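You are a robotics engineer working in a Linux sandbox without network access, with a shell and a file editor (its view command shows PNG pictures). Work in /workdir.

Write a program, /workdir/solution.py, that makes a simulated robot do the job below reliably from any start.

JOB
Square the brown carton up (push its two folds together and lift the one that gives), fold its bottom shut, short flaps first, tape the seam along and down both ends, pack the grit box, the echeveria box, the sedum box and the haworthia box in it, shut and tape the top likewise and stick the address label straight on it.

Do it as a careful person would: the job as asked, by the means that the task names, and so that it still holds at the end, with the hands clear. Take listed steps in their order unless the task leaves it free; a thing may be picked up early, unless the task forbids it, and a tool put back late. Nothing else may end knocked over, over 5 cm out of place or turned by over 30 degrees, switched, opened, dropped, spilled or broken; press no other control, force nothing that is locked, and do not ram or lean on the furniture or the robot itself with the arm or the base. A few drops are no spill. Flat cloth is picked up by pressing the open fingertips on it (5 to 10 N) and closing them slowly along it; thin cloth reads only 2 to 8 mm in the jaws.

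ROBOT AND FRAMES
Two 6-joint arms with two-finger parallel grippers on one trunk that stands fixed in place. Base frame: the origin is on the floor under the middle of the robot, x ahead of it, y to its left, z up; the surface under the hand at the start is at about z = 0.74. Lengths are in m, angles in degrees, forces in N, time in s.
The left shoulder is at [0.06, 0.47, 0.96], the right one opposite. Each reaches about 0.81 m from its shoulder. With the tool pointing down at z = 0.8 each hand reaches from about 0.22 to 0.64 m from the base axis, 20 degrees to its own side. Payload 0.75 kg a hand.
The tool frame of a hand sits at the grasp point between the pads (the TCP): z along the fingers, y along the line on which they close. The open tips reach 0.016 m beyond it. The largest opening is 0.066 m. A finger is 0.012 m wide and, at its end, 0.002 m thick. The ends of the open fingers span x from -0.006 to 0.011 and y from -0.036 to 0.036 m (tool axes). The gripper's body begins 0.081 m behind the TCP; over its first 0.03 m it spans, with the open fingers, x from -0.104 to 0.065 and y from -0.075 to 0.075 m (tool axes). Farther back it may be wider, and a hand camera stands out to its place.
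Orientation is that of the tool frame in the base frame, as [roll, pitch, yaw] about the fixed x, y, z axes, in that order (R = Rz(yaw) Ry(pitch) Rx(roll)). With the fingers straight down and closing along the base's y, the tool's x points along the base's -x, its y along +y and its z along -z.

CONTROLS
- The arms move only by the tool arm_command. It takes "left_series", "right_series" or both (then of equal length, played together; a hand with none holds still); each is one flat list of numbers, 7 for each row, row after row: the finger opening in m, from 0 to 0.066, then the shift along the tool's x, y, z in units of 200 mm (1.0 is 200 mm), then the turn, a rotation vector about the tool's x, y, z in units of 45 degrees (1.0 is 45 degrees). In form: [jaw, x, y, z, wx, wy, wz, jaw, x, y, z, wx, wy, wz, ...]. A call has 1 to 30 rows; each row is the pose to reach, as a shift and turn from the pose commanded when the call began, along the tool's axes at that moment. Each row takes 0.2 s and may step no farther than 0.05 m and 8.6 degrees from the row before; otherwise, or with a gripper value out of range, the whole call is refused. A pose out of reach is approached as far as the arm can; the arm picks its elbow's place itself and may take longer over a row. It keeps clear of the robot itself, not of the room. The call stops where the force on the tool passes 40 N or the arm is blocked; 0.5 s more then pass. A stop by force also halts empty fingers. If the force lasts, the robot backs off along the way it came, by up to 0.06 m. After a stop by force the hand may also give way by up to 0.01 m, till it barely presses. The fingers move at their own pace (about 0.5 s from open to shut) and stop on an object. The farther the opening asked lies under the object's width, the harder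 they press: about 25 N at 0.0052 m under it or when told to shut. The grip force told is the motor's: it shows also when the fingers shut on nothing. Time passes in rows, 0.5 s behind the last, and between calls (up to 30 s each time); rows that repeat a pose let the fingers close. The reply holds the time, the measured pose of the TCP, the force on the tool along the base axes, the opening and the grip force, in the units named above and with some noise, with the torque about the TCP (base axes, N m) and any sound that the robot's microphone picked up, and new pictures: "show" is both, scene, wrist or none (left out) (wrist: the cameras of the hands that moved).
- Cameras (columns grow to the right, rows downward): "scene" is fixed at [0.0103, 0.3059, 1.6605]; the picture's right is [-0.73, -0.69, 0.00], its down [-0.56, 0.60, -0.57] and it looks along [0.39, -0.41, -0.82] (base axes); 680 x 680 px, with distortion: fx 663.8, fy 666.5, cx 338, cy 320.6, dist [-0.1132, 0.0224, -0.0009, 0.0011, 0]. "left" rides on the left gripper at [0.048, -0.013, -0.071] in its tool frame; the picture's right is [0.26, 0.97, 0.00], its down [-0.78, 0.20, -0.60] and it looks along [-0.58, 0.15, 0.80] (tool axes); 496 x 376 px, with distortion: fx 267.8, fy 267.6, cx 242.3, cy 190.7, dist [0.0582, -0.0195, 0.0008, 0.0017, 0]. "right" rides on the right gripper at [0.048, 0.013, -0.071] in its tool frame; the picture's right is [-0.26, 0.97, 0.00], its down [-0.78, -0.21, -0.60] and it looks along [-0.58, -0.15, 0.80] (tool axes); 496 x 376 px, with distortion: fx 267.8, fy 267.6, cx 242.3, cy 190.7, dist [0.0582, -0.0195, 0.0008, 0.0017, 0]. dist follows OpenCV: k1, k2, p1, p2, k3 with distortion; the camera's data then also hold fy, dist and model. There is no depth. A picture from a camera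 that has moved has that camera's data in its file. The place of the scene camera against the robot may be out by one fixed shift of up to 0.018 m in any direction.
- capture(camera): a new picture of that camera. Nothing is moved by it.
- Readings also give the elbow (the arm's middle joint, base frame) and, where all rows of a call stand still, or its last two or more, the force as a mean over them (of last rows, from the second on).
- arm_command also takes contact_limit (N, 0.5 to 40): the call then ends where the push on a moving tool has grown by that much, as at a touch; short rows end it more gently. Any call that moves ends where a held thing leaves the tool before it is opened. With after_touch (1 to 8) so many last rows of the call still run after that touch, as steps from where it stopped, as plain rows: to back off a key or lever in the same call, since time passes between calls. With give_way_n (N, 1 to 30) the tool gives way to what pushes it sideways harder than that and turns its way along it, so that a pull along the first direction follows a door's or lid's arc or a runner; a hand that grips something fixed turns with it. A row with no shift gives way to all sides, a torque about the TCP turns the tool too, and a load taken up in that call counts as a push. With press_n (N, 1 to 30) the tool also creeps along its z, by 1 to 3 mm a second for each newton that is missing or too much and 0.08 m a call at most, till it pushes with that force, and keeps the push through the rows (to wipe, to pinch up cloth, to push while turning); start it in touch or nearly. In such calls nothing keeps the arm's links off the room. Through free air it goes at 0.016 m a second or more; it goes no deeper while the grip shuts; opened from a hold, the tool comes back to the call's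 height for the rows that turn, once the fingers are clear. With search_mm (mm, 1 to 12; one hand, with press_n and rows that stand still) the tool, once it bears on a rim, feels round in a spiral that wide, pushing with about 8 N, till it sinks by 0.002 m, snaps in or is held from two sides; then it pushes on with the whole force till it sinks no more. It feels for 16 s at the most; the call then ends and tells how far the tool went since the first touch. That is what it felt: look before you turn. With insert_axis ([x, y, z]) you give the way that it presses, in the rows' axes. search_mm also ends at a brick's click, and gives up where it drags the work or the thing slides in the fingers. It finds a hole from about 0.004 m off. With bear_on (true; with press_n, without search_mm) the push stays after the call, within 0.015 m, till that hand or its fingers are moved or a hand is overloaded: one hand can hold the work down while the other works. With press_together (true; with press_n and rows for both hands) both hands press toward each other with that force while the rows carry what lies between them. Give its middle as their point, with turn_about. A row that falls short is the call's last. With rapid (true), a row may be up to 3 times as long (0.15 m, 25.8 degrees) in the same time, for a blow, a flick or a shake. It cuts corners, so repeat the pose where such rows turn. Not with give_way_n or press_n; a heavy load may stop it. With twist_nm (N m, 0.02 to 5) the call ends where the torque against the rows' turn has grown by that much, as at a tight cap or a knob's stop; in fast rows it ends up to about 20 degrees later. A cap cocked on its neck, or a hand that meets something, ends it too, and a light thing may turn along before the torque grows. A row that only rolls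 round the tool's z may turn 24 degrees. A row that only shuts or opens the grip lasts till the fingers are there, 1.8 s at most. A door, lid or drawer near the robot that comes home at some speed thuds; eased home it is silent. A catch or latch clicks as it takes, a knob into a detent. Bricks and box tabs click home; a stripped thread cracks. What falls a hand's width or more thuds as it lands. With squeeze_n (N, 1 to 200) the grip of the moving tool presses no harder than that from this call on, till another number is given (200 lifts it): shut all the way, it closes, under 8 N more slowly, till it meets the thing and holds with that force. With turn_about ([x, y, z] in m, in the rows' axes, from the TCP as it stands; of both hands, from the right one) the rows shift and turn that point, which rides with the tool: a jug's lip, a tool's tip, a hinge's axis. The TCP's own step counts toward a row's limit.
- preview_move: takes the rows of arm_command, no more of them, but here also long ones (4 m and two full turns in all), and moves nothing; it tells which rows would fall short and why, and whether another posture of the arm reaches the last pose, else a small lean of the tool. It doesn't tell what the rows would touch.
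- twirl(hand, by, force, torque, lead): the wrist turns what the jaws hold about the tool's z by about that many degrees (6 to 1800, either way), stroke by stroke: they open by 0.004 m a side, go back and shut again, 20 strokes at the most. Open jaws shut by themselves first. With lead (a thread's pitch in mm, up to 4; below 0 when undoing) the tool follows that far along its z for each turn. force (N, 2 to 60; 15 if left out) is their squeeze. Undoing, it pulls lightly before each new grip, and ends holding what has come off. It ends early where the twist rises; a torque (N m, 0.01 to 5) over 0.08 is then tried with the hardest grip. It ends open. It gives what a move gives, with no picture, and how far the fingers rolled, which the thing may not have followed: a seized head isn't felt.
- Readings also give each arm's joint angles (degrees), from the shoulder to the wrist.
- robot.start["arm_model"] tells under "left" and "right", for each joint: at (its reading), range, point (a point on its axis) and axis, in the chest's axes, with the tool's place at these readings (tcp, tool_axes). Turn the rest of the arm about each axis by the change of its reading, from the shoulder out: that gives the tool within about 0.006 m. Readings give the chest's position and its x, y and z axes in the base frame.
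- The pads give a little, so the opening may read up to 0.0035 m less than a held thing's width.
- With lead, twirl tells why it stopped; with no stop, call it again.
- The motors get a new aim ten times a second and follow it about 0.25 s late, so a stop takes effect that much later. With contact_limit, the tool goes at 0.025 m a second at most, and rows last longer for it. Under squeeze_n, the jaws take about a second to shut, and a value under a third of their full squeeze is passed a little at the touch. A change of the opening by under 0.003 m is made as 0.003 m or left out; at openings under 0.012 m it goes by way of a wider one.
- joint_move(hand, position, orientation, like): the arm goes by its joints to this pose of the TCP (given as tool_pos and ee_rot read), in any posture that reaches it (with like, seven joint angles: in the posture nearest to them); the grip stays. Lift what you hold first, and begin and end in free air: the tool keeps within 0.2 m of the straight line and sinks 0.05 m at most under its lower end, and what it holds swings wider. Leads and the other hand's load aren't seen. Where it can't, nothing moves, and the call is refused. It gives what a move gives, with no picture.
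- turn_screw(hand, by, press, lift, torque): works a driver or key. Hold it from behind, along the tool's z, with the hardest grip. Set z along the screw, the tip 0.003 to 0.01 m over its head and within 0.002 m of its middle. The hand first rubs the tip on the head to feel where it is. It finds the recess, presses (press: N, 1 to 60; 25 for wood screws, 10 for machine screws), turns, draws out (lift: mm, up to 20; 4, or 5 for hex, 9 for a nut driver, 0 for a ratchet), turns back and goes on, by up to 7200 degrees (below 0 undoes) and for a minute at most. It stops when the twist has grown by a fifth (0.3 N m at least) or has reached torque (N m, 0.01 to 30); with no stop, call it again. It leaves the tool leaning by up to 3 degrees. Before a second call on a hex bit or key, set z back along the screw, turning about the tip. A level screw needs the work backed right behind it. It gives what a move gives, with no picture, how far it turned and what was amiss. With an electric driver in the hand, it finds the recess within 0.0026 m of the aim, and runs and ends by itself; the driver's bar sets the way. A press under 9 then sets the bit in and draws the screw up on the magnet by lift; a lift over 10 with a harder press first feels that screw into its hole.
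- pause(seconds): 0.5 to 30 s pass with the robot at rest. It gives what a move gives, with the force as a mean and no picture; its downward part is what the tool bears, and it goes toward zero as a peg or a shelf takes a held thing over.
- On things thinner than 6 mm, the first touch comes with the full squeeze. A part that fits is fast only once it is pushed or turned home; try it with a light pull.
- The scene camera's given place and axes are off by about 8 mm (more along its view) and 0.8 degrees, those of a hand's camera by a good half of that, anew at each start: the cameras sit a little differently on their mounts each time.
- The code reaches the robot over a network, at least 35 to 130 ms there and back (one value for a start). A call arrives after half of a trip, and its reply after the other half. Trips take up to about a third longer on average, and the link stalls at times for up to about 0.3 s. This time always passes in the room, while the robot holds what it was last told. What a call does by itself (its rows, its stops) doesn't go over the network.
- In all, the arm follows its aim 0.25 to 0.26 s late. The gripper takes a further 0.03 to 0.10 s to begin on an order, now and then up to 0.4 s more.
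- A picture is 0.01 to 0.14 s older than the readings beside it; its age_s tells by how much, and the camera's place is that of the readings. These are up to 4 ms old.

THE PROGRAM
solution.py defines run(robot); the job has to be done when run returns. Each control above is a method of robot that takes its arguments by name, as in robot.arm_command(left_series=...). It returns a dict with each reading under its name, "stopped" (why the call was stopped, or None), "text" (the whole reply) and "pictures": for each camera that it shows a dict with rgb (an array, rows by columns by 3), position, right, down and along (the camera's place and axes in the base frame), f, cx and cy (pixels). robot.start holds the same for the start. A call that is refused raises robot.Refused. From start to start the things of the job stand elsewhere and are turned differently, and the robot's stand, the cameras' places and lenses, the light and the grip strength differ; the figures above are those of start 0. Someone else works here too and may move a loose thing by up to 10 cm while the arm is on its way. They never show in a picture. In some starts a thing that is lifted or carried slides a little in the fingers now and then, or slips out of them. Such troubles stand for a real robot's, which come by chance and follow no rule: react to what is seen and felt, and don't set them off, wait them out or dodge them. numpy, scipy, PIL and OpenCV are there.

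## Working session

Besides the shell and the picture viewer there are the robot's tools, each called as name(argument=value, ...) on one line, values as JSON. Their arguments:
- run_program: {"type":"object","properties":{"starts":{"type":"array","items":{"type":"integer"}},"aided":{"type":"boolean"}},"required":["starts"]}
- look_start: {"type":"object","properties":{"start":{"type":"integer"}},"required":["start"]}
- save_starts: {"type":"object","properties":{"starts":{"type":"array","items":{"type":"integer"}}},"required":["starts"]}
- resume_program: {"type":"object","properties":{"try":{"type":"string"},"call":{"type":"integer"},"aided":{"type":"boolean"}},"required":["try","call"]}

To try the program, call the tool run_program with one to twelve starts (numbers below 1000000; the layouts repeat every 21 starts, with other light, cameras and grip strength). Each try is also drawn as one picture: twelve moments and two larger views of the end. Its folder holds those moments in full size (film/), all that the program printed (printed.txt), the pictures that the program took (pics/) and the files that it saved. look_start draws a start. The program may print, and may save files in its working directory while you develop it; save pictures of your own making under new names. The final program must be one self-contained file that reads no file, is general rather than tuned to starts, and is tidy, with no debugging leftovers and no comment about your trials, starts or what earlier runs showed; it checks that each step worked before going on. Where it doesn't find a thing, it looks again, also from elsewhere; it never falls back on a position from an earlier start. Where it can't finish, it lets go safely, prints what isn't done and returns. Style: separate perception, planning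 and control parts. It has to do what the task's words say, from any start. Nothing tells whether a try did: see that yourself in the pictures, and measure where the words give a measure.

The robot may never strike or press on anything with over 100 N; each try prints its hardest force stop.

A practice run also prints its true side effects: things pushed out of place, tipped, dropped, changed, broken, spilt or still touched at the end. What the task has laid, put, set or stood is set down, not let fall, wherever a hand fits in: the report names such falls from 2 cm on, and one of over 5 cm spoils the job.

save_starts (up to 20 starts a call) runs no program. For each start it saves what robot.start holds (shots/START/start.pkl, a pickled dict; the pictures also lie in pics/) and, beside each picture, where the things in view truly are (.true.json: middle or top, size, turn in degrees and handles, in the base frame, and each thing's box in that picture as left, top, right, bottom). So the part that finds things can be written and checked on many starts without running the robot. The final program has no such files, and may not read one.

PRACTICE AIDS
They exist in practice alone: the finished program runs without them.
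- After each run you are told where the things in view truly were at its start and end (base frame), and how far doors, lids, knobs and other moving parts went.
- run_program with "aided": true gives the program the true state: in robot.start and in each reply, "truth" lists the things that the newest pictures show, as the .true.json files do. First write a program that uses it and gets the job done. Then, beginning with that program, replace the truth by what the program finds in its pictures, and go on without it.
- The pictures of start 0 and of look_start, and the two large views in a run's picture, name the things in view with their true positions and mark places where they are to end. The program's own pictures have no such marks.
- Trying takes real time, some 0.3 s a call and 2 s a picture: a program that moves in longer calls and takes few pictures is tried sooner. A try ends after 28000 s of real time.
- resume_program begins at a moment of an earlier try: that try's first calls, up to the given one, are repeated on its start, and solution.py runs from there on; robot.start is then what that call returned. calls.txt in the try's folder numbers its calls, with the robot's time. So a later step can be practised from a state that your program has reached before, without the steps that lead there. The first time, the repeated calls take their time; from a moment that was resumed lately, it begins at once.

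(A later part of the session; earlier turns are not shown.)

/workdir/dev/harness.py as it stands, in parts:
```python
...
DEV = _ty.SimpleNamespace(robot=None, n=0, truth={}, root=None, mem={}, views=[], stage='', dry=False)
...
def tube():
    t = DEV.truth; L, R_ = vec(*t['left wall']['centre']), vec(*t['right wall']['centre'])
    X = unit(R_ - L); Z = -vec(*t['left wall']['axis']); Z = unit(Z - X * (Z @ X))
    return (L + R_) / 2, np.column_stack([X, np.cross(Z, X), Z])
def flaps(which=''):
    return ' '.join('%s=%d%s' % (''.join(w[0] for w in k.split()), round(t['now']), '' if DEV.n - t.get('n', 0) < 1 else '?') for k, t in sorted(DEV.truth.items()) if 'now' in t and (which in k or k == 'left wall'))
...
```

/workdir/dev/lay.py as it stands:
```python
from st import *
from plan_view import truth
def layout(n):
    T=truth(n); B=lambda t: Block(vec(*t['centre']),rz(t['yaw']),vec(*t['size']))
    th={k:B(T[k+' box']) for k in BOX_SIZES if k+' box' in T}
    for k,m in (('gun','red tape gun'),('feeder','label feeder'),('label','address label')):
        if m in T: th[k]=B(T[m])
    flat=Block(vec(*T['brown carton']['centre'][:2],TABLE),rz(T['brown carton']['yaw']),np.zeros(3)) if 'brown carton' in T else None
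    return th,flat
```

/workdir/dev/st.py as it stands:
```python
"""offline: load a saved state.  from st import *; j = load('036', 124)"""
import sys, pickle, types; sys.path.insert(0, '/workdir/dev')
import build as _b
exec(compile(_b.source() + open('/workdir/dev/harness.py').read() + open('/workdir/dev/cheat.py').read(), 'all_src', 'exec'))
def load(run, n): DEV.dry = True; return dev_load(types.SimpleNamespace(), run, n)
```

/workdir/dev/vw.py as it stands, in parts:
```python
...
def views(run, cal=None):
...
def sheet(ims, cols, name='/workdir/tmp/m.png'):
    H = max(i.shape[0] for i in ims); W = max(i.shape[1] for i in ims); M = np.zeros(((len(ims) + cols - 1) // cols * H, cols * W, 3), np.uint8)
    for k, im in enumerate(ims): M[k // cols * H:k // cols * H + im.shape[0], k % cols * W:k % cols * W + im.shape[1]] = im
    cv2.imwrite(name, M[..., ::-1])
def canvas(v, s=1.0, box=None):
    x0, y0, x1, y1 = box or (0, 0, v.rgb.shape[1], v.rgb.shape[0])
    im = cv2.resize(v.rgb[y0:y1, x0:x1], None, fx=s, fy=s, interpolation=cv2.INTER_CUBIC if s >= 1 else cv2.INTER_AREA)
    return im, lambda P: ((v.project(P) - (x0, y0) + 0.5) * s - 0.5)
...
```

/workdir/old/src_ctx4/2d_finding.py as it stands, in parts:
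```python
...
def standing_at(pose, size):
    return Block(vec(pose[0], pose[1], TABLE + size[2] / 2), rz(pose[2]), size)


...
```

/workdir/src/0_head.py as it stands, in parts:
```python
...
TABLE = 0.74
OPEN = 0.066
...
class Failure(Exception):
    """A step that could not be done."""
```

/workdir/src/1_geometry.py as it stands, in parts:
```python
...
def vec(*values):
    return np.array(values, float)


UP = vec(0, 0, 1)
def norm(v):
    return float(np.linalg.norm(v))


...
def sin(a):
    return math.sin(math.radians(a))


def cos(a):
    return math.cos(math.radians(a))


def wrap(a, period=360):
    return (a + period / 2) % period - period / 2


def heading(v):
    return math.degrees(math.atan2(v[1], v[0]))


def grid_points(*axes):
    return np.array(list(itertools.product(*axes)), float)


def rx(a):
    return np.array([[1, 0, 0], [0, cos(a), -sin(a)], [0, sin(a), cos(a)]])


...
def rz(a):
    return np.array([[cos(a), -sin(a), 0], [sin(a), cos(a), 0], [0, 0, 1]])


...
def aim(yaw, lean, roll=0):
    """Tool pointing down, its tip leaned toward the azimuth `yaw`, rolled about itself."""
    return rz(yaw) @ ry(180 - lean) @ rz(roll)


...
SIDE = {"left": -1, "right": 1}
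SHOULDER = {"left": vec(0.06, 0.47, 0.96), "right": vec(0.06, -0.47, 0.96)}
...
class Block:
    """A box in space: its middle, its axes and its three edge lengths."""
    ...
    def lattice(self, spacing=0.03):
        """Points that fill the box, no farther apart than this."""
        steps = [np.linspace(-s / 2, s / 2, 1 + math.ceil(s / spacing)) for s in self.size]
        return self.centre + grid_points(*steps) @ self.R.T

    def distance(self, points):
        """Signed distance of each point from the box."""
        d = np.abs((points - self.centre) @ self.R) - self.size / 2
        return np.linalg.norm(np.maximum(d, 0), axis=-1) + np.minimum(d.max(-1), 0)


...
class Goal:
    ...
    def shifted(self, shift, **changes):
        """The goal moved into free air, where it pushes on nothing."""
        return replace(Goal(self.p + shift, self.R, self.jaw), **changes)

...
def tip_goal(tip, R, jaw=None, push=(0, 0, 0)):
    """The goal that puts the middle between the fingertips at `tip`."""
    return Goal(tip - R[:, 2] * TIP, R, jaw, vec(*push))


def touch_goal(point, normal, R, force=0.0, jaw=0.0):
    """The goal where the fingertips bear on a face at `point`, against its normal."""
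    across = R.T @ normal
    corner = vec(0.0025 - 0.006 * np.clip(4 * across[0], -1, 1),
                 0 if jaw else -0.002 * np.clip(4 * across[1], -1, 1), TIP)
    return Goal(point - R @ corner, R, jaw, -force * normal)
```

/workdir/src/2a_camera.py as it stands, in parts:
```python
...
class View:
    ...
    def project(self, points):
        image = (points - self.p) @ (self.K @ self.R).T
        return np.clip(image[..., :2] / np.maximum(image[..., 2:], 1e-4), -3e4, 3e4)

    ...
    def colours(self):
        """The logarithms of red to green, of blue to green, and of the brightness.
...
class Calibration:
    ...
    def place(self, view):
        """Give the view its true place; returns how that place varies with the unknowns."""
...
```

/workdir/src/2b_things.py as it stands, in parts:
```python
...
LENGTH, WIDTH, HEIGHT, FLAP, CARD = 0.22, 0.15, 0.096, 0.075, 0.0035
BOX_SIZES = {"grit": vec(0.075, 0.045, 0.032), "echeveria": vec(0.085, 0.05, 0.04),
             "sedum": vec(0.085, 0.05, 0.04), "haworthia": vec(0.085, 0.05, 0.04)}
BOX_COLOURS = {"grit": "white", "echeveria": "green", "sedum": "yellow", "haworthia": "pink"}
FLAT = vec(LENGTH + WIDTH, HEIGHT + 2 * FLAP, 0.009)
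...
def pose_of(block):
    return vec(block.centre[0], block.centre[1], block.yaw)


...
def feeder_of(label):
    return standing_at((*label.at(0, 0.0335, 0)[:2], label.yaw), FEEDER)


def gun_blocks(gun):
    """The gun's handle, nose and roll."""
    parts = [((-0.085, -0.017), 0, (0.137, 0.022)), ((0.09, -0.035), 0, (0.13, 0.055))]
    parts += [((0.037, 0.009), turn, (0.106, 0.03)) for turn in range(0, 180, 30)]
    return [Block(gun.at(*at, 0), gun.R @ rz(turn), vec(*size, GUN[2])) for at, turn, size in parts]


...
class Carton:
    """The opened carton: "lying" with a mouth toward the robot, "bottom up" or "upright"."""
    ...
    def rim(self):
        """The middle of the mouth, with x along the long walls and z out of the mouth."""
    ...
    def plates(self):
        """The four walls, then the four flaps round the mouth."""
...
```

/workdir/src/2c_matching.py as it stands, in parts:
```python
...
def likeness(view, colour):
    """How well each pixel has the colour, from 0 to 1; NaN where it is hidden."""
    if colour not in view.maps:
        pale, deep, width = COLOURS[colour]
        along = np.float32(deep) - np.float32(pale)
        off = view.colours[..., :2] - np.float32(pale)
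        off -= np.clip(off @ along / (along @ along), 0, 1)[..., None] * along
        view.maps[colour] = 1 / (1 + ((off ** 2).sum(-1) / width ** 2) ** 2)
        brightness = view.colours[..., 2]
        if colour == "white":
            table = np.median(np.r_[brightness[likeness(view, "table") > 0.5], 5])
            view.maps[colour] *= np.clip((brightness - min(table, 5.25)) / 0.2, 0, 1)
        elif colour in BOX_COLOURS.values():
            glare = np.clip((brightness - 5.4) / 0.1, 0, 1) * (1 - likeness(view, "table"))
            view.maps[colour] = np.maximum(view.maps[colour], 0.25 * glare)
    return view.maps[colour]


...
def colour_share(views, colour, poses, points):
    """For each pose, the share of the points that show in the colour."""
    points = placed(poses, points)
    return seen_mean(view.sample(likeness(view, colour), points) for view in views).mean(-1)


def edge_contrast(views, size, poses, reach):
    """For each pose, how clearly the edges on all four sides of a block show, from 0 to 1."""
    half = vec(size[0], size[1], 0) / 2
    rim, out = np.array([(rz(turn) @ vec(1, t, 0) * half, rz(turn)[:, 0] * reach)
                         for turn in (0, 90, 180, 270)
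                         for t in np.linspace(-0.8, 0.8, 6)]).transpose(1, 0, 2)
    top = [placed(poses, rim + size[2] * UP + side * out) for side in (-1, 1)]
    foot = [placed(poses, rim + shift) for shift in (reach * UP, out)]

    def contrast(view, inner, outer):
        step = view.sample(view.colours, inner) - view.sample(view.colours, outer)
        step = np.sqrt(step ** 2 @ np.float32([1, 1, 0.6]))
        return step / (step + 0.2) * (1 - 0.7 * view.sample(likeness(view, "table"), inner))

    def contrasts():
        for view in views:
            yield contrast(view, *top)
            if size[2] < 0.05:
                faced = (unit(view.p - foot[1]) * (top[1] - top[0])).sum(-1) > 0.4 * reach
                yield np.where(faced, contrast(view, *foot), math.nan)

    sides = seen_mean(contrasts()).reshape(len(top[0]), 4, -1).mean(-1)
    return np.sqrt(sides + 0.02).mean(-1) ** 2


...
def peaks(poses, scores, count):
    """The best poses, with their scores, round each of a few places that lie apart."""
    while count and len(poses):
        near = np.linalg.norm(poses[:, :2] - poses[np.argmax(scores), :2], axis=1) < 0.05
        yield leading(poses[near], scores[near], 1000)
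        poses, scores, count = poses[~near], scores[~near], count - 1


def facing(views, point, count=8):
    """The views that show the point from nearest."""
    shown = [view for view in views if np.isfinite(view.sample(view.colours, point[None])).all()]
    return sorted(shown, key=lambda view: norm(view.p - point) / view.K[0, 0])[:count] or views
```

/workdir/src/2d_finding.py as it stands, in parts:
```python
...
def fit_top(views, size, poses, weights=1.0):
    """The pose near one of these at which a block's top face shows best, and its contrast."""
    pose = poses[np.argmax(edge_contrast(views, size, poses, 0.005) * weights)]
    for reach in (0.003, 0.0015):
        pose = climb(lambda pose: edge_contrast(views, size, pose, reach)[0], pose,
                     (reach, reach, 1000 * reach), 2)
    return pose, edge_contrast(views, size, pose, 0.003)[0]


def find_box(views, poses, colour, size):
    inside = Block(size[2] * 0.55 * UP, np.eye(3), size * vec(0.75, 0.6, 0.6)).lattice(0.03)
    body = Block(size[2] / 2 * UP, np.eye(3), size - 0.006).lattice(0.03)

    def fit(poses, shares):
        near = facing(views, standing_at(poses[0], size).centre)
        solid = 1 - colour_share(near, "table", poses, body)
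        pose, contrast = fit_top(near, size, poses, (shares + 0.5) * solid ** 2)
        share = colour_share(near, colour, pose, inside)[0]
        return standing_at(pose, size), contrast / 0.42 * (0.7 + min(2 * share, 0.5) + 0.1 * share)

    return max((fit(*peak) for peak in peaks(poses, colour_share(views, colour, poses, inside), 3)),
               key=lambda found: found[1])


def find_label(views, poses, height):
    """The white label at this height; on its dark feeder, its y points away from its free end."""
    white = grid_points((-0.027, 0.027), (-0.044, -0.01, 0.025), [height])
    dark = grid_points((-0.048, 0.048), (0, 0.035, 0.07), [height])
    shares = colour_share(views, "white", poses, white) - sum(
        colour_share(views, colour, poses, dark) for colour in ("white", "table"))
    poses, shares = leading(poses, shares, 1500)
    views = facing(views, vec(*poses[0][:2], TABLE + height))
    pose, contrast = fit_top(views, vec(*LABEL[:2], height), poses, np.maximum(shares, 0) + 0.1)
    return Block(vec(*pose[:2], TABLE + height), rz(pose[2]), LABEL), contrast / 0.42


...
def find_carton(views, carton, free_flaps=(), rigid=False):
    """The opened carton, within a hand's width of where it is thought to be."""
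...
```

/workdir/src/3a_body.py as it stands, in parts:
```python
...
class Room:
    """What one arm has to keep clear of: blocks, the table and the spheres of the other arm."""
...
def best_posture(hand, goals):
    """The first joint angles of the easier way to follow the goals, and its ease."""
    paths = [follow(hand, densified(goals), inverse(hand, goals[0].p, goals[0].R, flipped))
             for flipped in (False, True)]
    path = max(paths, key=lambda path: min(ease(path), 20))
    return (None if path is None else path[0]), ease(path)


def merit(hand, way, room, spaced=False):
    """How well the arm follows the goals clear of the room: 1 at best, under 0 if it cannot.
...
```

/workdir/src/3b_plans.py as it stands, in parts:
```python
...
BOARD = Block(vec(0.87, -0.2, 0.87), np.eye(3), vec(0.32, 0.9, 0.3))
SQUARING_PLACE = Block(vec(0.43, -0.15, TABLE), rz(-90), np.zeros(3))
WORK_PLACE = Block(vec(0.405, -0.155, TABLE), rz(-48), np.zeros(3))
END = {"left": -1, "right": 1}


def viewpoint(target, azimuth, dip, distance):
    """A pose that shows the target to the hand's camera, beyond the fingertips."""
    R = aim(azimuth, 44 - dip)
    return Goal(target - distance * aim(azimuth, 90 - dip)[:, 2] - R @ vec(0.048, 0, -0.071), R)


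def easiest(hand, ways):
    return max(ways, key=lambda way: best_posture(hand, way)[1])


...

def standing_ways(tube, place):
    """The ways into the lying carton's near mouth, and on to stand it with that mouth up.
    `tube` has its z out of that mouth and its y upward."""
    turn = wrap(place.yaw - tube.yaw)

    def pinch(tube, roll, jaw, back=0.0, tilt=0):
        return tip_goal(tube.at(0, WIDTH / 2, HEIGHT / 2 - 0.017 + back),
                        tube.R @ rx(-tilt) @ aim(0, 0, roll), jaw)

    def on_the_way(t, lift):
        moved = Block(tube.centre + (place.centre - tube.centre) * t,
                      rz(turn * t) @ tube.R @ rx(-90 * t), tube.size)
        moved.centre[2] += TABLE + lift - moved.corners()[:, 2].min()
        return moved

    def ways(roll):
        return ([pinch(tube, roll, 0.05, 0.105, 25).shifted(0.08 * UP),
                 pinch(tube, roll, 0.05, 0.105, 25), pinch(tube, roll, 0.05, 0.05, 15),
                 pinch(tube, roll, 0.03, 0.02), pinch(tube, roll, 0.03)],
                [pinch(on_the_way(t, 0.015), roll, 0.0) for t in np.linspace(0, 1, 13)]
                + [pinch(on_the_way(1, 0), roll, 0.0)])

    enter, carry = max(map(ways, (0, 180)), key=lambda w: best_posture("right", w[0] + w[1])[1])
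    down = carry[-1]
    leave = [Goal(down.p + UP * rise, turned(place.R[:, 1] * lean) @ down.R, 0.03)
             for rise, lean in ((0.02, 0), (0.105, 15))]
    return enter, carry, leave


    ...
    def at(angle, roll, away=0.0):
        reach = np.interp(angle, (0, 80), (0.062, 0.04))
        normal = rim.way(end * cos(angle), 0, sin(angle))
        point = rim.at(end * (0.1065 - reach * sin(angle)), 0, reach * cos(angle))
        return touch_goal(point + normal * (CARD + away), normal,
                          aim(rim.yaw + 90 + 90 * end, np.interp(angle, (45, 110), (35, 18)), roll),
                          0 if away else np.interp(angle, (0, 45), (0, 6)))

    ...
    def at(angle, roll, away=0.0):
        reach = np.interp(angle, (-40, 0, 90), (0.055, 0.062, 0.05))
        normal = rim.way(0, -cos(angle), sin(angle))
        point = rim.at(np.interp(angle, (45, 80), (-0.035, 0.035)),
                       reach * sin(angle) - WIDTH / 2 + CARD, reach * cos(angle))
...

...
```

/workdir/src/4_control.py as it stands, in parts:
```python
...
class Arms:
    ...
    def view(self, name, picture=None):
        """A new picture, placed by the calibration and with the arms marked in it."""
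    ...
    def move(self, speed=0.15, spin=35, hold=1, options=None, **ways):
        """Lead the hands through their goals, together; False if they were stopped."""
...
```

```bash
cd /workdir; python3 - <<'E'
p='src/2c_matching.py'; s=open(p).read()
s=s.replace('''        brightness = view.colours[..., 2]
        if colour == "white":
''','''        if colour == "white":
            brightness = view.colours[..., 2]
''')
s=s.replace('''        elif colour in BOX_COLOURS.values():
            glare = np.clip((brightness - 5.4) / 0.1, 0, 1) * (1 - likeness(view, "table"))
            view.maps[colour] = np.maximum(view.maps[colour], 0.25 * glare)
''','')
s=s.replace('def edge_contrast(views, size, poses, reach):','def edge_contrast(views, size, poses, reach, wary=0.7):')
s=s.replace('''show, from 0 to 1."""
    half''','''show, from 0 to 1.
    Edges that have the table on their inner side count for less, by the share `wary`."""
    half''')
s=s.replace('(1 - 0.7 * view.sample','(1 - wary * view.sample')
open(p,'w').write(s)
p='src/2d_finding.py'; s=open(p).read()
s=s.replace('return pose, edge_contrast(views, size, pose, 0.003)[0]','return pose, edge_contrast(views, size, pose, 0.003, 0.2)[0]')
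old=s[s.index('def find_box'):s.index('def find_label')]
new='''def find_box(views, poses, colour, size):
    """Glare may bleach a box, so white counts a little for every colour."""
    inside = Block(size[2] * 0.55 * UP, np.eye(3), size * vec(0.75, 0.6, 0.6)).lattice(0.03)
    body = Block(size[2] / 2 * UP, np.eye(3), size - 0.006).lattice(0.03)

    def fit(poses, shares):
        near = facing(views, standing_at(poses[0], size).centre)
        solid = 1 - colour_share(near, "table", poses, body)
        pose, contrast = fit_top(near, size, poses, (shares + 0.5) * solid ** 2)
        shown = {c: colour_share(near, c, pose, body)[0] for c in BOX_COLOURS.values()}
        rival = max(shown[c] for c in shown if c not in (colour, "white"))
        lead = (0.08 if colour == "white" else shown[colour]) - rival
        return standing_at(pose, size), contrast / 0.4 * np.clip(1 + 4 * lead, 0.3, 1.15), lead

    shares = colour_share(views, colour, poses, inside) + colour_share(views, "white", poses, inside) / 4
    return max((fit(*peak) for peak in peaks(poses, shares, 4)),
               key=lambda found: min(found[1], 1.3) + found[2])[:2]


'''
s=s.replace(old,new); open(p,'w').write(s)
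E
time ./py tmp/a.py | grep -v "gun n"
```

```text
0 True 19s 2.0 flat 1.63 gun 1.88 labe 1.57 sedu 1.82 hawo 1.78 eche 1.55 grit 1.57
    labe n=4 sure [1.22 1.25 1.27] err [1.5 3.3 4.9] | wrong [0.51 0.85 1.26]
    sedu n=6 sure [1.28 1.33 1.44] err [0.5 0.6 1.1] | wrong [0.76 0.93 0.95]
    hawo n=9 sure [1.39 1.43 1.47] err [0.3 0.5 0.9] | wrong [0.49 1.09 1.56]
    eche n=6 sure [1.18 1.27 1.35] err [1.  1.4 2.1] | wrong [0.51 0.72 1.27]
    grit n=8 sure [1.03 1.05 1.23] err [0.6 0.9 1.7] | wrong [0.46 0.87 1.63]
3 True 21s 1.8 flat 1.61 gun 1.66 labe 1.63 sedu 1.88 hawo 1.72 eche 1.71 grit 1.34
    labe n=5 sure [1.21 1.22 1.23] err [1.3 2.2 5.3] | wrong [0.52 0.56 0.58]
    sedu n=9 sure [1.52 1.53 1.55] err [1.1 1.4 1.8] | wrong [0.36 0.56 1.32]
    hawo n=8 sure [1.38 1.4  1.5 ] err [1.4 1.9 3.7] | wrong [0.68 0.96 1.52]
    eche n=7 sure [1.32 1.36 1.39] err [1.2 1.5 3.1] | wrong [0.8  1.   1.38]
    grit n=9 sure [1.02 1.08 1.13] err [1.1 1.7 2.1] | wrong [0.45 0.53 0.76]
5 True 19s 1.6 flat 1.63 gun 1.44 labe 1.48 sedu 1.56 hawo 1.90 eche 1.35 grit 1.15
    labe n=6 sure [1.07 1.12 1.21] err [2.5 2.8 4.1] | wrong [0.44 0.6  0.66]
    sedu n=8 sure [0.95 0.98 1.31] err [2.1 2.5 3.2] | wrong [0.34 0.68 0.95]
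    hawo n=7 sure [1.47 1.49 1.54] err [1.8 2.1 2.6] | wrong [0.66 0.82 0.97]
    eche n=6 sure [1.08 1.08 1.13] err [2.3 3.  3. ] | wrong [0.55 0.59 0.74]
    grit n=9 sure [0.91 1.03 1.11] err [2.7 3.3 4.6] | wrong [0.56 0.75 0.95]
8 True 17s 2.0 flat 1.59 gun 1.64 labe 1.46 sedu 1.56 hawo 1.59 eche 1.54 grit 1.27
    labe n=4 sure [1.05 1.13 1.19] err [0.7 1.2 1.6] | wrong [0.48 0.8  1.19]
    sedu n=6 sure [0.95 1.1  1.28] err [0.9 1.6 3.6] | wrong [0.62 0.66 0.79]
    hawo n=5 sure [0.92 1.25 1.36] err [0.7 2.  2.4] | wrong [0.55 0.73 0.88]
    eche n=3 sure [1.24 1.25 1.26] err [3.  3.1 3.1] | wrong [0.34 0.61 0.8 ]
    grit n=8 sure [0.92 1.   1.11] err [0.7 1.1 1.9] | wrong [0.54 1.08 1.13]
19 True 18s 0.9 flat 1.62 gun 1.81 labe 1.52 sedu 1.61 hawo 1.85 eche 1.64 grit 1.47
    labe n=4 sure [0.96 0.98 1.06] err [1.3 1.4 1.6] | wrong [0.38 0.48 0.49]
    sedu n=4 sure [1.32 1.33 1.35] err [1.4 1.7 1.8] | wrong [0.71 0.82 0.85]
    hawo n=6 sure [1.4  1.5  1.57] err [0.3 0.4 1.9] | wrong [0.58 0.89 1.5 ]
    eche n=6 sure [1.19 1.29 1.31] err [0.8 1.2 1.4] | wrong [0.54 0.64 0.77]
    grit n=9 sure [1.11 1.17 1.22] err [0.5 0.7 1.3] | wrong [0.56 0.73 0.89]
20 True 19s 3.6 flat 1.59 gun 1.85 labe 1.46 sedu 1.86 hawo 1.77 eche 1.68 grit 1.65
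    labe n=3 sure [1.15 1.17 1.2 ] err [1.5 2.1 2.4] | wrong [0.65 0.98 1.2 ]
    sedu n=7 sure [1.39 1.41 1.54] err [1.8 2.1 3.9] | wrong [0.5  0.84 1.4 ]
    hawo n=6 sure [1.19 1.35 1.48] err [0.7 1.1 1.3] | wrong [0.59 0.67 0.96]
    eche n=3 sure [1.4 1.4 1.4] err [1.1 1.2 1.2] | wrong [0.67 0.85 0.98]
    grit n=5 sure [1.29 1.38 1.42] err [1.1 1.5 2. ] | wrong [0.48 0.8  0.93]
13 True 19s 2.3 flat 1.57 gun 1.93 labe 1.47 sedu 1.85 hawo 1.66 eche 1.62 grit 1.64
    labe n=3 sure [1.12 1.13 1.15] err [4.8 5.6 6.1] | wrong [0.6  0.62 0.64]
    sedu n=7 sure [1.51 1.57 1.66] err [2.7 4.7 5.2] | wrong [0.71 0.92 0.97]
    hawo n=8 sure [1.39 1.42 1.45] err [3.  4.3 5.5] | wrong [0.35 0.38 1.58]
    eche n=1 sure [1.53 1.53 1.53] err [5.4 5.4 5.4] | wrong [0.73 0.73 0.73]
    grit n=5 sure [0.95 1.37 1.56] err [4.2 5.3 8. ] | wrong [0.8  1.07 1.15]
real	2m39.170s
user	2m37.604s
sys	0m4.959s
```

```bash
cd /workdir; sed -i 's/lead = (0.08 if/lead = (0.14 if/; s#contrast / 0.4 \* np.clip#contrast / 0.39 * np.clip#; s#LABEL), contrast / 0.42#LABEL), contrast / 0.38#' src/2d_finding.py; cat > tmp/b.py <<'E'
from data import *
for r in ('036','037','042','043','048','049','050'):
    try: V=views(r)
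    except Exception as e: print(r,e); continue
    print(r,' '.join('%d:%s%s'%(i,v.meta['stage'][:5],v.name[0].upper()) for i,v in enumerate(V) if v.name!='scene' and v.meta['stage']!='survey'))
E
./py tmp/b.py
```

```text
036 30:squarR 31:squarL
037 3:standR 4:standL
042 23:turn_R 24:turn_L
043 26:turn_R 27:turn_L
048 8:turn_R 9:turn_L
049 0:pack_L 5:pack_R 10:pack_L 15:pack_R 20:pack_L 25:pack_R
050 10:take_R 27:stickR 28:stickL 29:stickR 31:stickR 33:stickR 35:stickR 37:stickR 39:stickR 40:stickR 42:stickR 44:stickR 46:stickR 48:stickR 50:stickR 52:stickR 54:stickR 56:stickR
```

```bash
cd /workdir; cat > tmp/b.py <<'E'
from data import *
import time
ims=[]
def draw(v,c):
    q=v.project(c.rim.centre).astype(int); box=None
    if v.name=='scene': x0=int(np.clip(q[0]-165,0,680-330)); y0=int(np.clip(q[1]-125,0,680-250)); box=(x0,y0,x0+330,y0+250)
    im,P=canvas(v,0.88 if box is None else 1.32,box)
    for b in c.plates():
        cv2.polylines(im,[np.int32(P(np.array([b.at(0,y*b.size[1]/2,z*b.size[2]/2) for y,z in((1,1),(1,-1),(-1,-1),(-1,1))]))*8)],True,(255,0,0),1,cv2.LINE_AA,3)
    return im
for r,i,stance in (('036',30,'lying'),('037',3,'bottom up'),('048',8,'upright')):
    V=views(r)[i:i+3]; DEV.truth=V[-1].meta['truth']; c,K=tube(); yaw=heading(K[:,0])
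    if stance!='lying': yaw=-48+wrap(yaw+48,180)
    for off in (vec(0.02,-0.02,8),vec(-0.06,0.05,-20)):
        t=time.time(); C,su=find_carton(V,Carton(stance,vec(*c[:2],yaw)+off),range(4))
        print(r,((C.pose-vec(*c[:2],yaw))*vec(1000,1000,1)).round(1),round(C.skew,1),np.round(C.flaps),round(su,2),'%.1fs'%(time.time()-t))
    print('   ',c.round(3),flaps('top' if stance=='upright' else 'bottom'))
    ims+=[draw(v,C) for v in V]
sheet(ims,3)
E
./py tmp/b.py
```

```text
036 [-0.3 -2.  -0.1] 3.0 [ 0. -6. -2.  2.] 1.53 0.4s
036 [ 0.4 -0.2 -0.2] 4.0 [-2. -2. -1.  1.] 1.53 0.3s
    [ 0.428 -0.116  0.819] bbf=0 fbf=1 lbf=0 lw=92 rbf=0
037 [ 2.4 -7.3 -0.6] 0.0 [-13.  -6.  -8.   2.] 1.45 0.4s
037 [ 1.5 -7.  -0.5] -0.8 [-14.  -6.  -7.   0.] 1.45 0.4s
    [ 0.409 -0.154  0.864] bbf=0 fbf=1 lbf=0 lw=90 rbf=0
048 [ 2.  -4.2 -1.8] -1.0 [-0. -1.  2. -6.] 1.42 0.4s
048 [ 3.8 -4.  -0.5] -1.5 [ 2. -1.  1. -7.] 1.42 0.3s
    [ 0.406 -0.151  0.79 ] btf=1 ftf=0 ltf=4 lw=92 rtf=0
```

View /workdir/tmp/m.png

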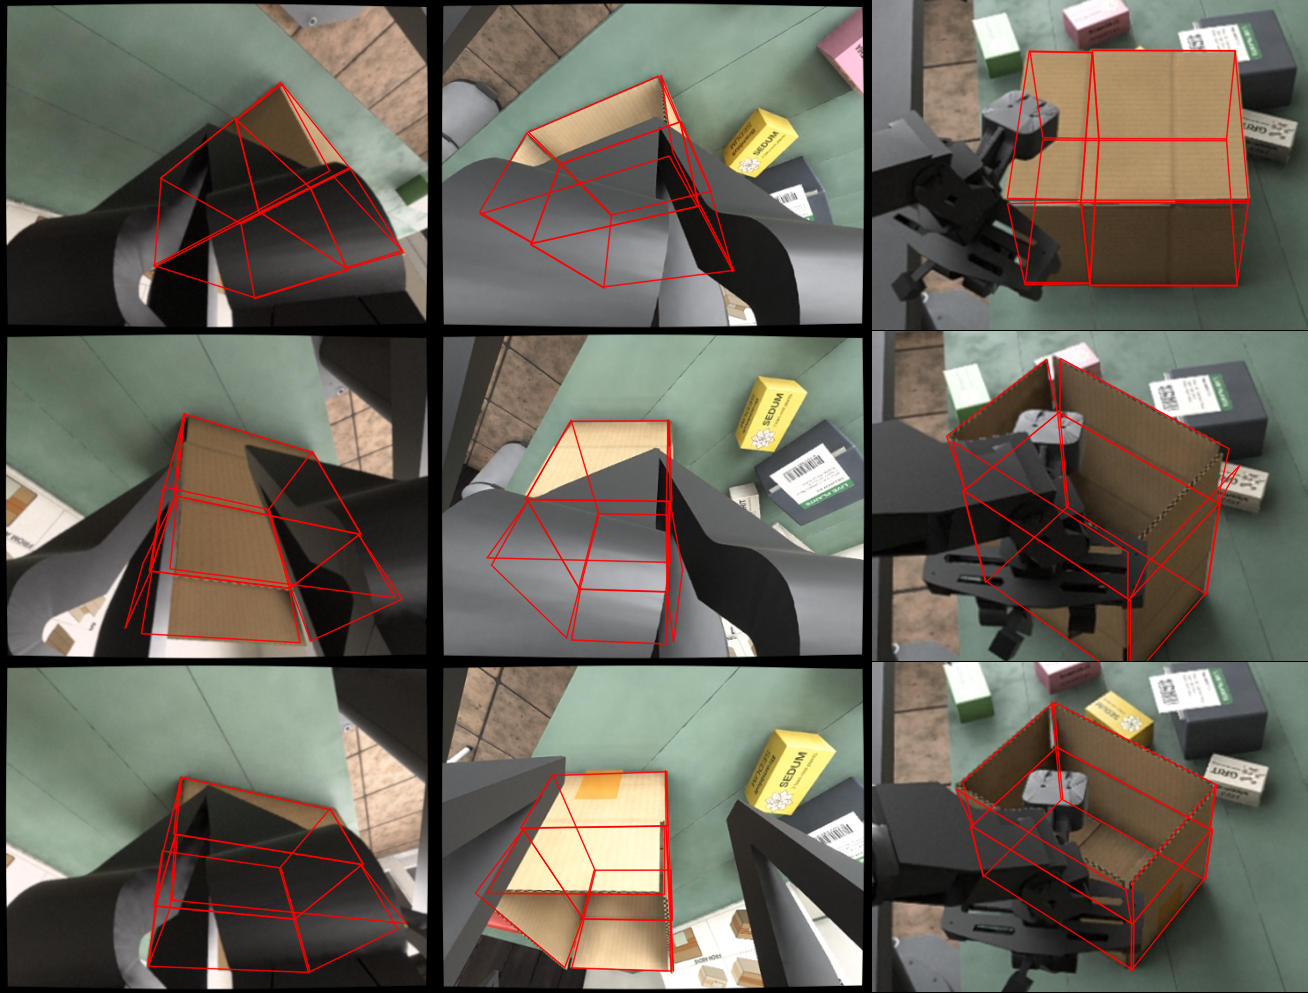

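```bash
cd /workdir; df -h /workdir | tail -1; du -sh runs; cp -r src old/src_ctx5; python3 - <<'E'
p='src/3b_plans.py'; s=open(p).read()
s=s.replace('''SQUARING_PLACE = Block(vec(0.43, -0.15, TABLE), rz(-90), np.zeros(3))
''','')
s=s.replace('''END = {"left": -1, "right": 1}
''','''WORK_AREA = [Block(WORK_PLACE.centre, WORK_PLACE.R, vec(0.25, 0.22, 0.2)),
             Block(vec(0.29, -0.01, TABLE), np.eye(3), vec(0.12, 0.12, 0.2))]
END = {"left": -1, "right": 1}
''')
old=s[s.index('def easiest(hand, ways)'):s.index('def standing_ways')]
new='''def best_viewpoint(hand, target, room):
    """A pose from which the hand sees the target against the table."""
    toward = heading(target - SHOULDER[hand])
    goals = (viewpoint(target, toward + SIDE[hand] * aside, dip, distance)
             for aside in (25, 0, -25) for dip in (48, 60, 36, 72) for distance in (0.4, 0.33))
    for goal in goals:
        if merit(hand, [goal], room) >= 1:
            return goal
    raise Failure(f"the {hand} hand cannot look at {np.round(target, 2)}")


def easiest(hand, ways):
    return max(ways, key=lambda way: best_posture(hand, way)[1])


def goals_of(legs, hand):
    """A motion is a list of legs; each holds a speed and the goals of the hands that move."""
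    return [goal for leg in legs for goal in leg.get(hand, [])]


def lower_wall(flat):
    """The middle of the long wall that the flat carton lies on."""
    return Block(flat.at(-WIDTH / 2, 0, -FLAT[2] / 2), flat.R, np.zeros(3))


def squaring_lane(flat):
    """The room that the carton and the left hand take up while it is squared."""
    return Block(flat.at(-0.06, 0, 0), flat.R, vec(0.49, 0.26, 0.2))


def slide_track(flat, place):
    return [standing_at(pose, FLAT) for pose in np.linspace(pose_of(flat), pose_of(place), 4)[1:]]


def clash(blocks, others, margin):
    return any(block.distance(other.lattice(0.02)).min() < margin
               for block in blocks for other in others)


def squaring_place(flat, fixtures, boxes):
    """The flat carton's best place for squaring: in both hands' reach, clear of the fixtures,
    near to where it lies, and with few boxes to be put aside. None if there is none."""
    def cost(place):
        x, y, yaw = pose_of(lower_wall(place))
        shift = norm(place.centre - flat.centre) + abs(place.yaw - flat.yaw) / 700
        awkward = max(0, abs(x - 0.425) - 0.02) + max(0, abs(y + 0.15) - 0.04)
        awkward += max(0, abs(yaw + 80) - 12) / 500
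        return (shift + 0.02 * (shift > 0) + 5 * awkward
                + 0.05 * sum(clash([squaring_lane(place)], [box], 0) for box in boxes))

    def is_clear(place):
        base, room = lower_wall(place), Room(fixtures)
        leaning = replace(Carton("lying", pose_of(base), 45), pose=pose_of(base)
                          - 0.075 * base.R[:, 0]).plates()
        return (not clash(slide_track(flat, place), fixtures, 0.004 * (place is not flat))
                and not clash(leaning + [standing_at(pose_of(base), vec(0.27, FLAT[1], 0.15))],
                              fixtures, 0.004)
                and all(merit(hand, [goal.shifted(0.016 * UP) for goal in way], room, True) > 0.5
                        for hand, way in (("left", [fold_stop(base)]),
                                          ("right", [fold_pusher(base, 0.278, 0, 0)]))))

    places = [standing_at((*(vec(x, y, 0) + rz(yaw)[:, 0] * WIDTH / 2)[:2], yaw), FLAT)
              for x, y, yaw in grid_points(np.arange(0.405, 0.47, 0.015),
                                           np.arange(-0.2, -0.07, 0.015), range(-98, -59, 6))]
    return next(filter(is_clear, sorted([flat] + places, key=cost)), None)


def sliding_legs(flat, place):
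    """The open right fingertips pressing on the flat carton and drawing it to its place."""
    def way(lean, roll, across):
        def on(block, force):
            return touch_goal(block.at(0.012, across, 0.002), UP,
                              aim(block.yaw + 90, lean, roll), force, OPEN)

        return [on(flat, 0).shifted(0.08 * UP), on(flat, 0).shifted(0.015 * UP), on(flat, 0),
                on(flat, 8), on(place, 8), on(place, 0), on(place, 0).shifted(0.08 * UP)]

    goals = max((way(*how) for how in ((0, 0, 0), (8, 0, 0), (10, 0, -0.03), (20, 0, -0.035))),
                key=lambda way: min(best_posture("right", way)[1], 15))
    return [dict(right=goals[:2], speed=0.1), dict(right=goals[2:6], speed=0.03, spin=12),
            dict(right=goals[6:], speed=0.1)]


def fold_stop(base, force=0.0):
    """The left fingertips on the table, as a stop for the flat carton's left fold."""
    return tip_goal(base.at(-0.119, 0, 0.001), aim(base.yaw, 35, -90), 0.0,
                    0.8 * force * base.R[:, 0] - 9 * UP)


def fold_pusher(base, x, z, force, lean=8, down=0):
    return tip_goal(base.at(x, 0, z), aim(base.yaw + 180, lean, 90), 0.0,
                    -force * base.R[:, 0] - down * UP)


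def fold_lifter(base, angle):
    """The right fingers leading the right fold round its arc."""
    force = np.interp(angle, (6, 15, 25, 40, 55), (22, 16, 10, 5, 3))
    lean = np.interp(angle, (78, 90), (8, -24))
    low = np.interp(angle, (6, 60, 78), (0.003, 0.004, 0.022))
    overhang = 21 - lean
    return fold_pusher(base, 0.114 + 0.147 * cos(angle) + low * sin(overhang),
                       0.002 + 0.147 * sin(angle) - low * cos(overhang), force, lean)


def opening_legs(base):
    """Both hands pushing the folds together, and the right one lifting its fold upright."""
    stop, beside = fold_stop(base), fold_pusher(base, 0.278, 0.001, 0, down=4)
    lift = [fold_lifter(base, angle) for angle in (6, 10, 15, 20, 25, 32, 40, 48, 55, 60, 70, 78, 84, 90)]
    return [dict(speed=0.08, left=[stop.shifted(rise * UP) for rise in (0.08, 0.012)],
                 right=[beside.shifted(rise * UP) for rise in (0.08, 0.012)]),
            dict(speed=0.02, left=[stop], right=[beside]),
            dict(speed=0.015, left=[fold_stop(base, force) for force in (0, 8, 14)],
                 right=[fold_pusher(base, 0.258, 0.001, 0, down=3),
                        fold_pusher(base, 0.255, 0.002, 8), fold_pusher(base, 0.254, 0.005, 14)]),
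            dict(speed=0.025, left=[fold_stop(base, norm(goal.push)) for goal in lift], right=lift),
            dict(speed=0.1, left=[stop.shifted(base.way(-0.01, 0, 0.01)),
                                  stop.shifted(base.way(-0.1, 0, 0.12))])]


def overbending_way(base, start, most):
    """The right fingers leaning the opened carton far past square, since its creases spring back."""
    return [fold_lifter(base, angle) for angle in np.linspace(start, most, 7)]


'''
s=s.replace(old,new)
s=s.replace('''- R @ vec(0.048, 0, -0.071), R)''','''- R @ vec(0.048, 0, -0.071),
                R, OPEN)''')
open(p,'w').write(s)
E
cat > tmp/b.py <<'E'
from lay import *
import time
for n in range(20):
    th,f=layout(n)
    if f is None: print(n,'no flat'); continue
    flat=standing_at((*f.at(.075,0,0)[:2],f.yaw),FLAT); fix=(gun_blocks(th['gun']) if 'gun' in th else [])+([feeder_of(th['label'])] if 'label' in th else []); boxes=[th[k] for k in BOX_SIZES if k in th]
    t=time.time(); p=squaring_place(flat,fix,boxes)
    if p is None: print(n,'NONE',pose_of(f).round(3),pose_of(th['gun']).round(3),pose_of(th['label']).round(3)); continue
    keep=[squaring_lane(p)]+WORK_AREA; base=lower_wall(p)
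    way=[k for k in BOX_SIZES if k in th and (clash(keep,[th[k]],0) or clash(slide_track(flat,p),[th[k]],.01))]
    o=opening_legs(base); tube=Block(base.at(-.02,0,.078),rz(-5)@base.R@rx(90),vec(.225,.156,.246)); e,c,l=standing_ways(tube,WORK_PLACE)
    print(n,'gun' in th,pose_of(f).round(3),'->',pose_of(base).round(3),way,'ease slide %.0f open %.0f %.0f stand %.0f'%(best_posture('right',goals_of(sliding_legs(flat,p),'right'))[1],best_posture('left',goals_of(o,'left'))[1],best_posture('right',goals_of(o,'right')+overbending_way(base,100,140))[1],best_posture('right',e+c+l)[1]),'%.1fs'%(time.time()-t))
E
./py tmp/b.py
```

```text
/dev/vda        252G  2.1G   80G   3% /
622M	runs
0 False [  0.417  -0.146 -58.   ] -> [  0.435  -0.14  -68.   ] ['echeveria'] ease slide 24 open 9 21 stand 9 0.2s
1 False [  0.404  -0.047 -82.   ] -> [  0.42   -0.125 -68.   ] [] ease slide 22 open 6 21 stand 9 0.1s
2 no flat
3 False [  0.447  -0.096 -65.   ] -> [  0.42   -0.125 -68.   ] [] ease slide 17 open 6 21 stand 9 0.1s
4 no flat
5 no flat
6 no flat
7 False [  0.496  -0.142 -78.   ] -> [  0.435  -0.185 -68.   ] [] ease slide 18 open 13 21 stand 9 0.1s
8 False [  0.48   -0.105 -90.   ] -> [  0.435  -0.11  -86.   ] ['echeveria', 'haworthia'] ease slide 20 open 16 12 stand 9 0.1s
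9 False [  0.516  -0.14  -85.   ] -> [  0.435  -0.17  -68.   ] ['echeveria'] ease slide 16 open 11 21 stand 9 0.1s
10 False [  0.44   -0.105 -76.   ] -> [  0.435  -0.17  -74.   ] [] ease slide 22 open 14 24 stand 9 0.1s
11 False [  0.413  -0.126 -96.   ] -> [  0.405  -0.125 -92.   ] ['echeveria', 'haworthia'] ease slide 31 open 15 18 stand 9 0.1s
12 False [  0.49   -0.172 -99.   ] -> [  0.42  -0.17 -68.  ] ['echeveria', 'haworthia'] ease slide 25 open 10 24 stand 9 0.1s
13 False [  0.43   -0.155 -90.   ] -> [  0.42   -0.155 -86.   ] ['sedum'] ease slide 30 open 13 22 stand 9 0.1s
14 False [  0.49   -0.086 -94.   ] -> [  0.435  -0.11  -68.   ] ['echeveria'] ease slide 17 open 7 16 stand 9 0.1s
15 False [  0.48   -0.155 -90.   ] -> [  0.42   -0.185 -68.   ] [] ease slide 24 open 11 24 stand 9 0.1s
16 False [  0.421  -0.11  -94.   ] -> [  0.405  -0.11  -74.   ] ['echeveria'] ease slide 26 open 9 19 stand 9 0.1s
17 False [  0.467  -0.12  -76.   ] -> [  0.435  -0.185 -74.   ] [] ease slide 20 open 12 26 stand 9 0.1s
18 False [  0.489  -0.033 -74.   ] -> [  0.435  -0.11  -74.   ] [] ease slide 17 open 13 15 stand 9 0.1s
19 False [  0.48   -0.155 -90.   ] -> [  0.405  -0.185 -68.   ] ['sedum'] ease slide 24 open 10 26 stand 9 0.1s
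```

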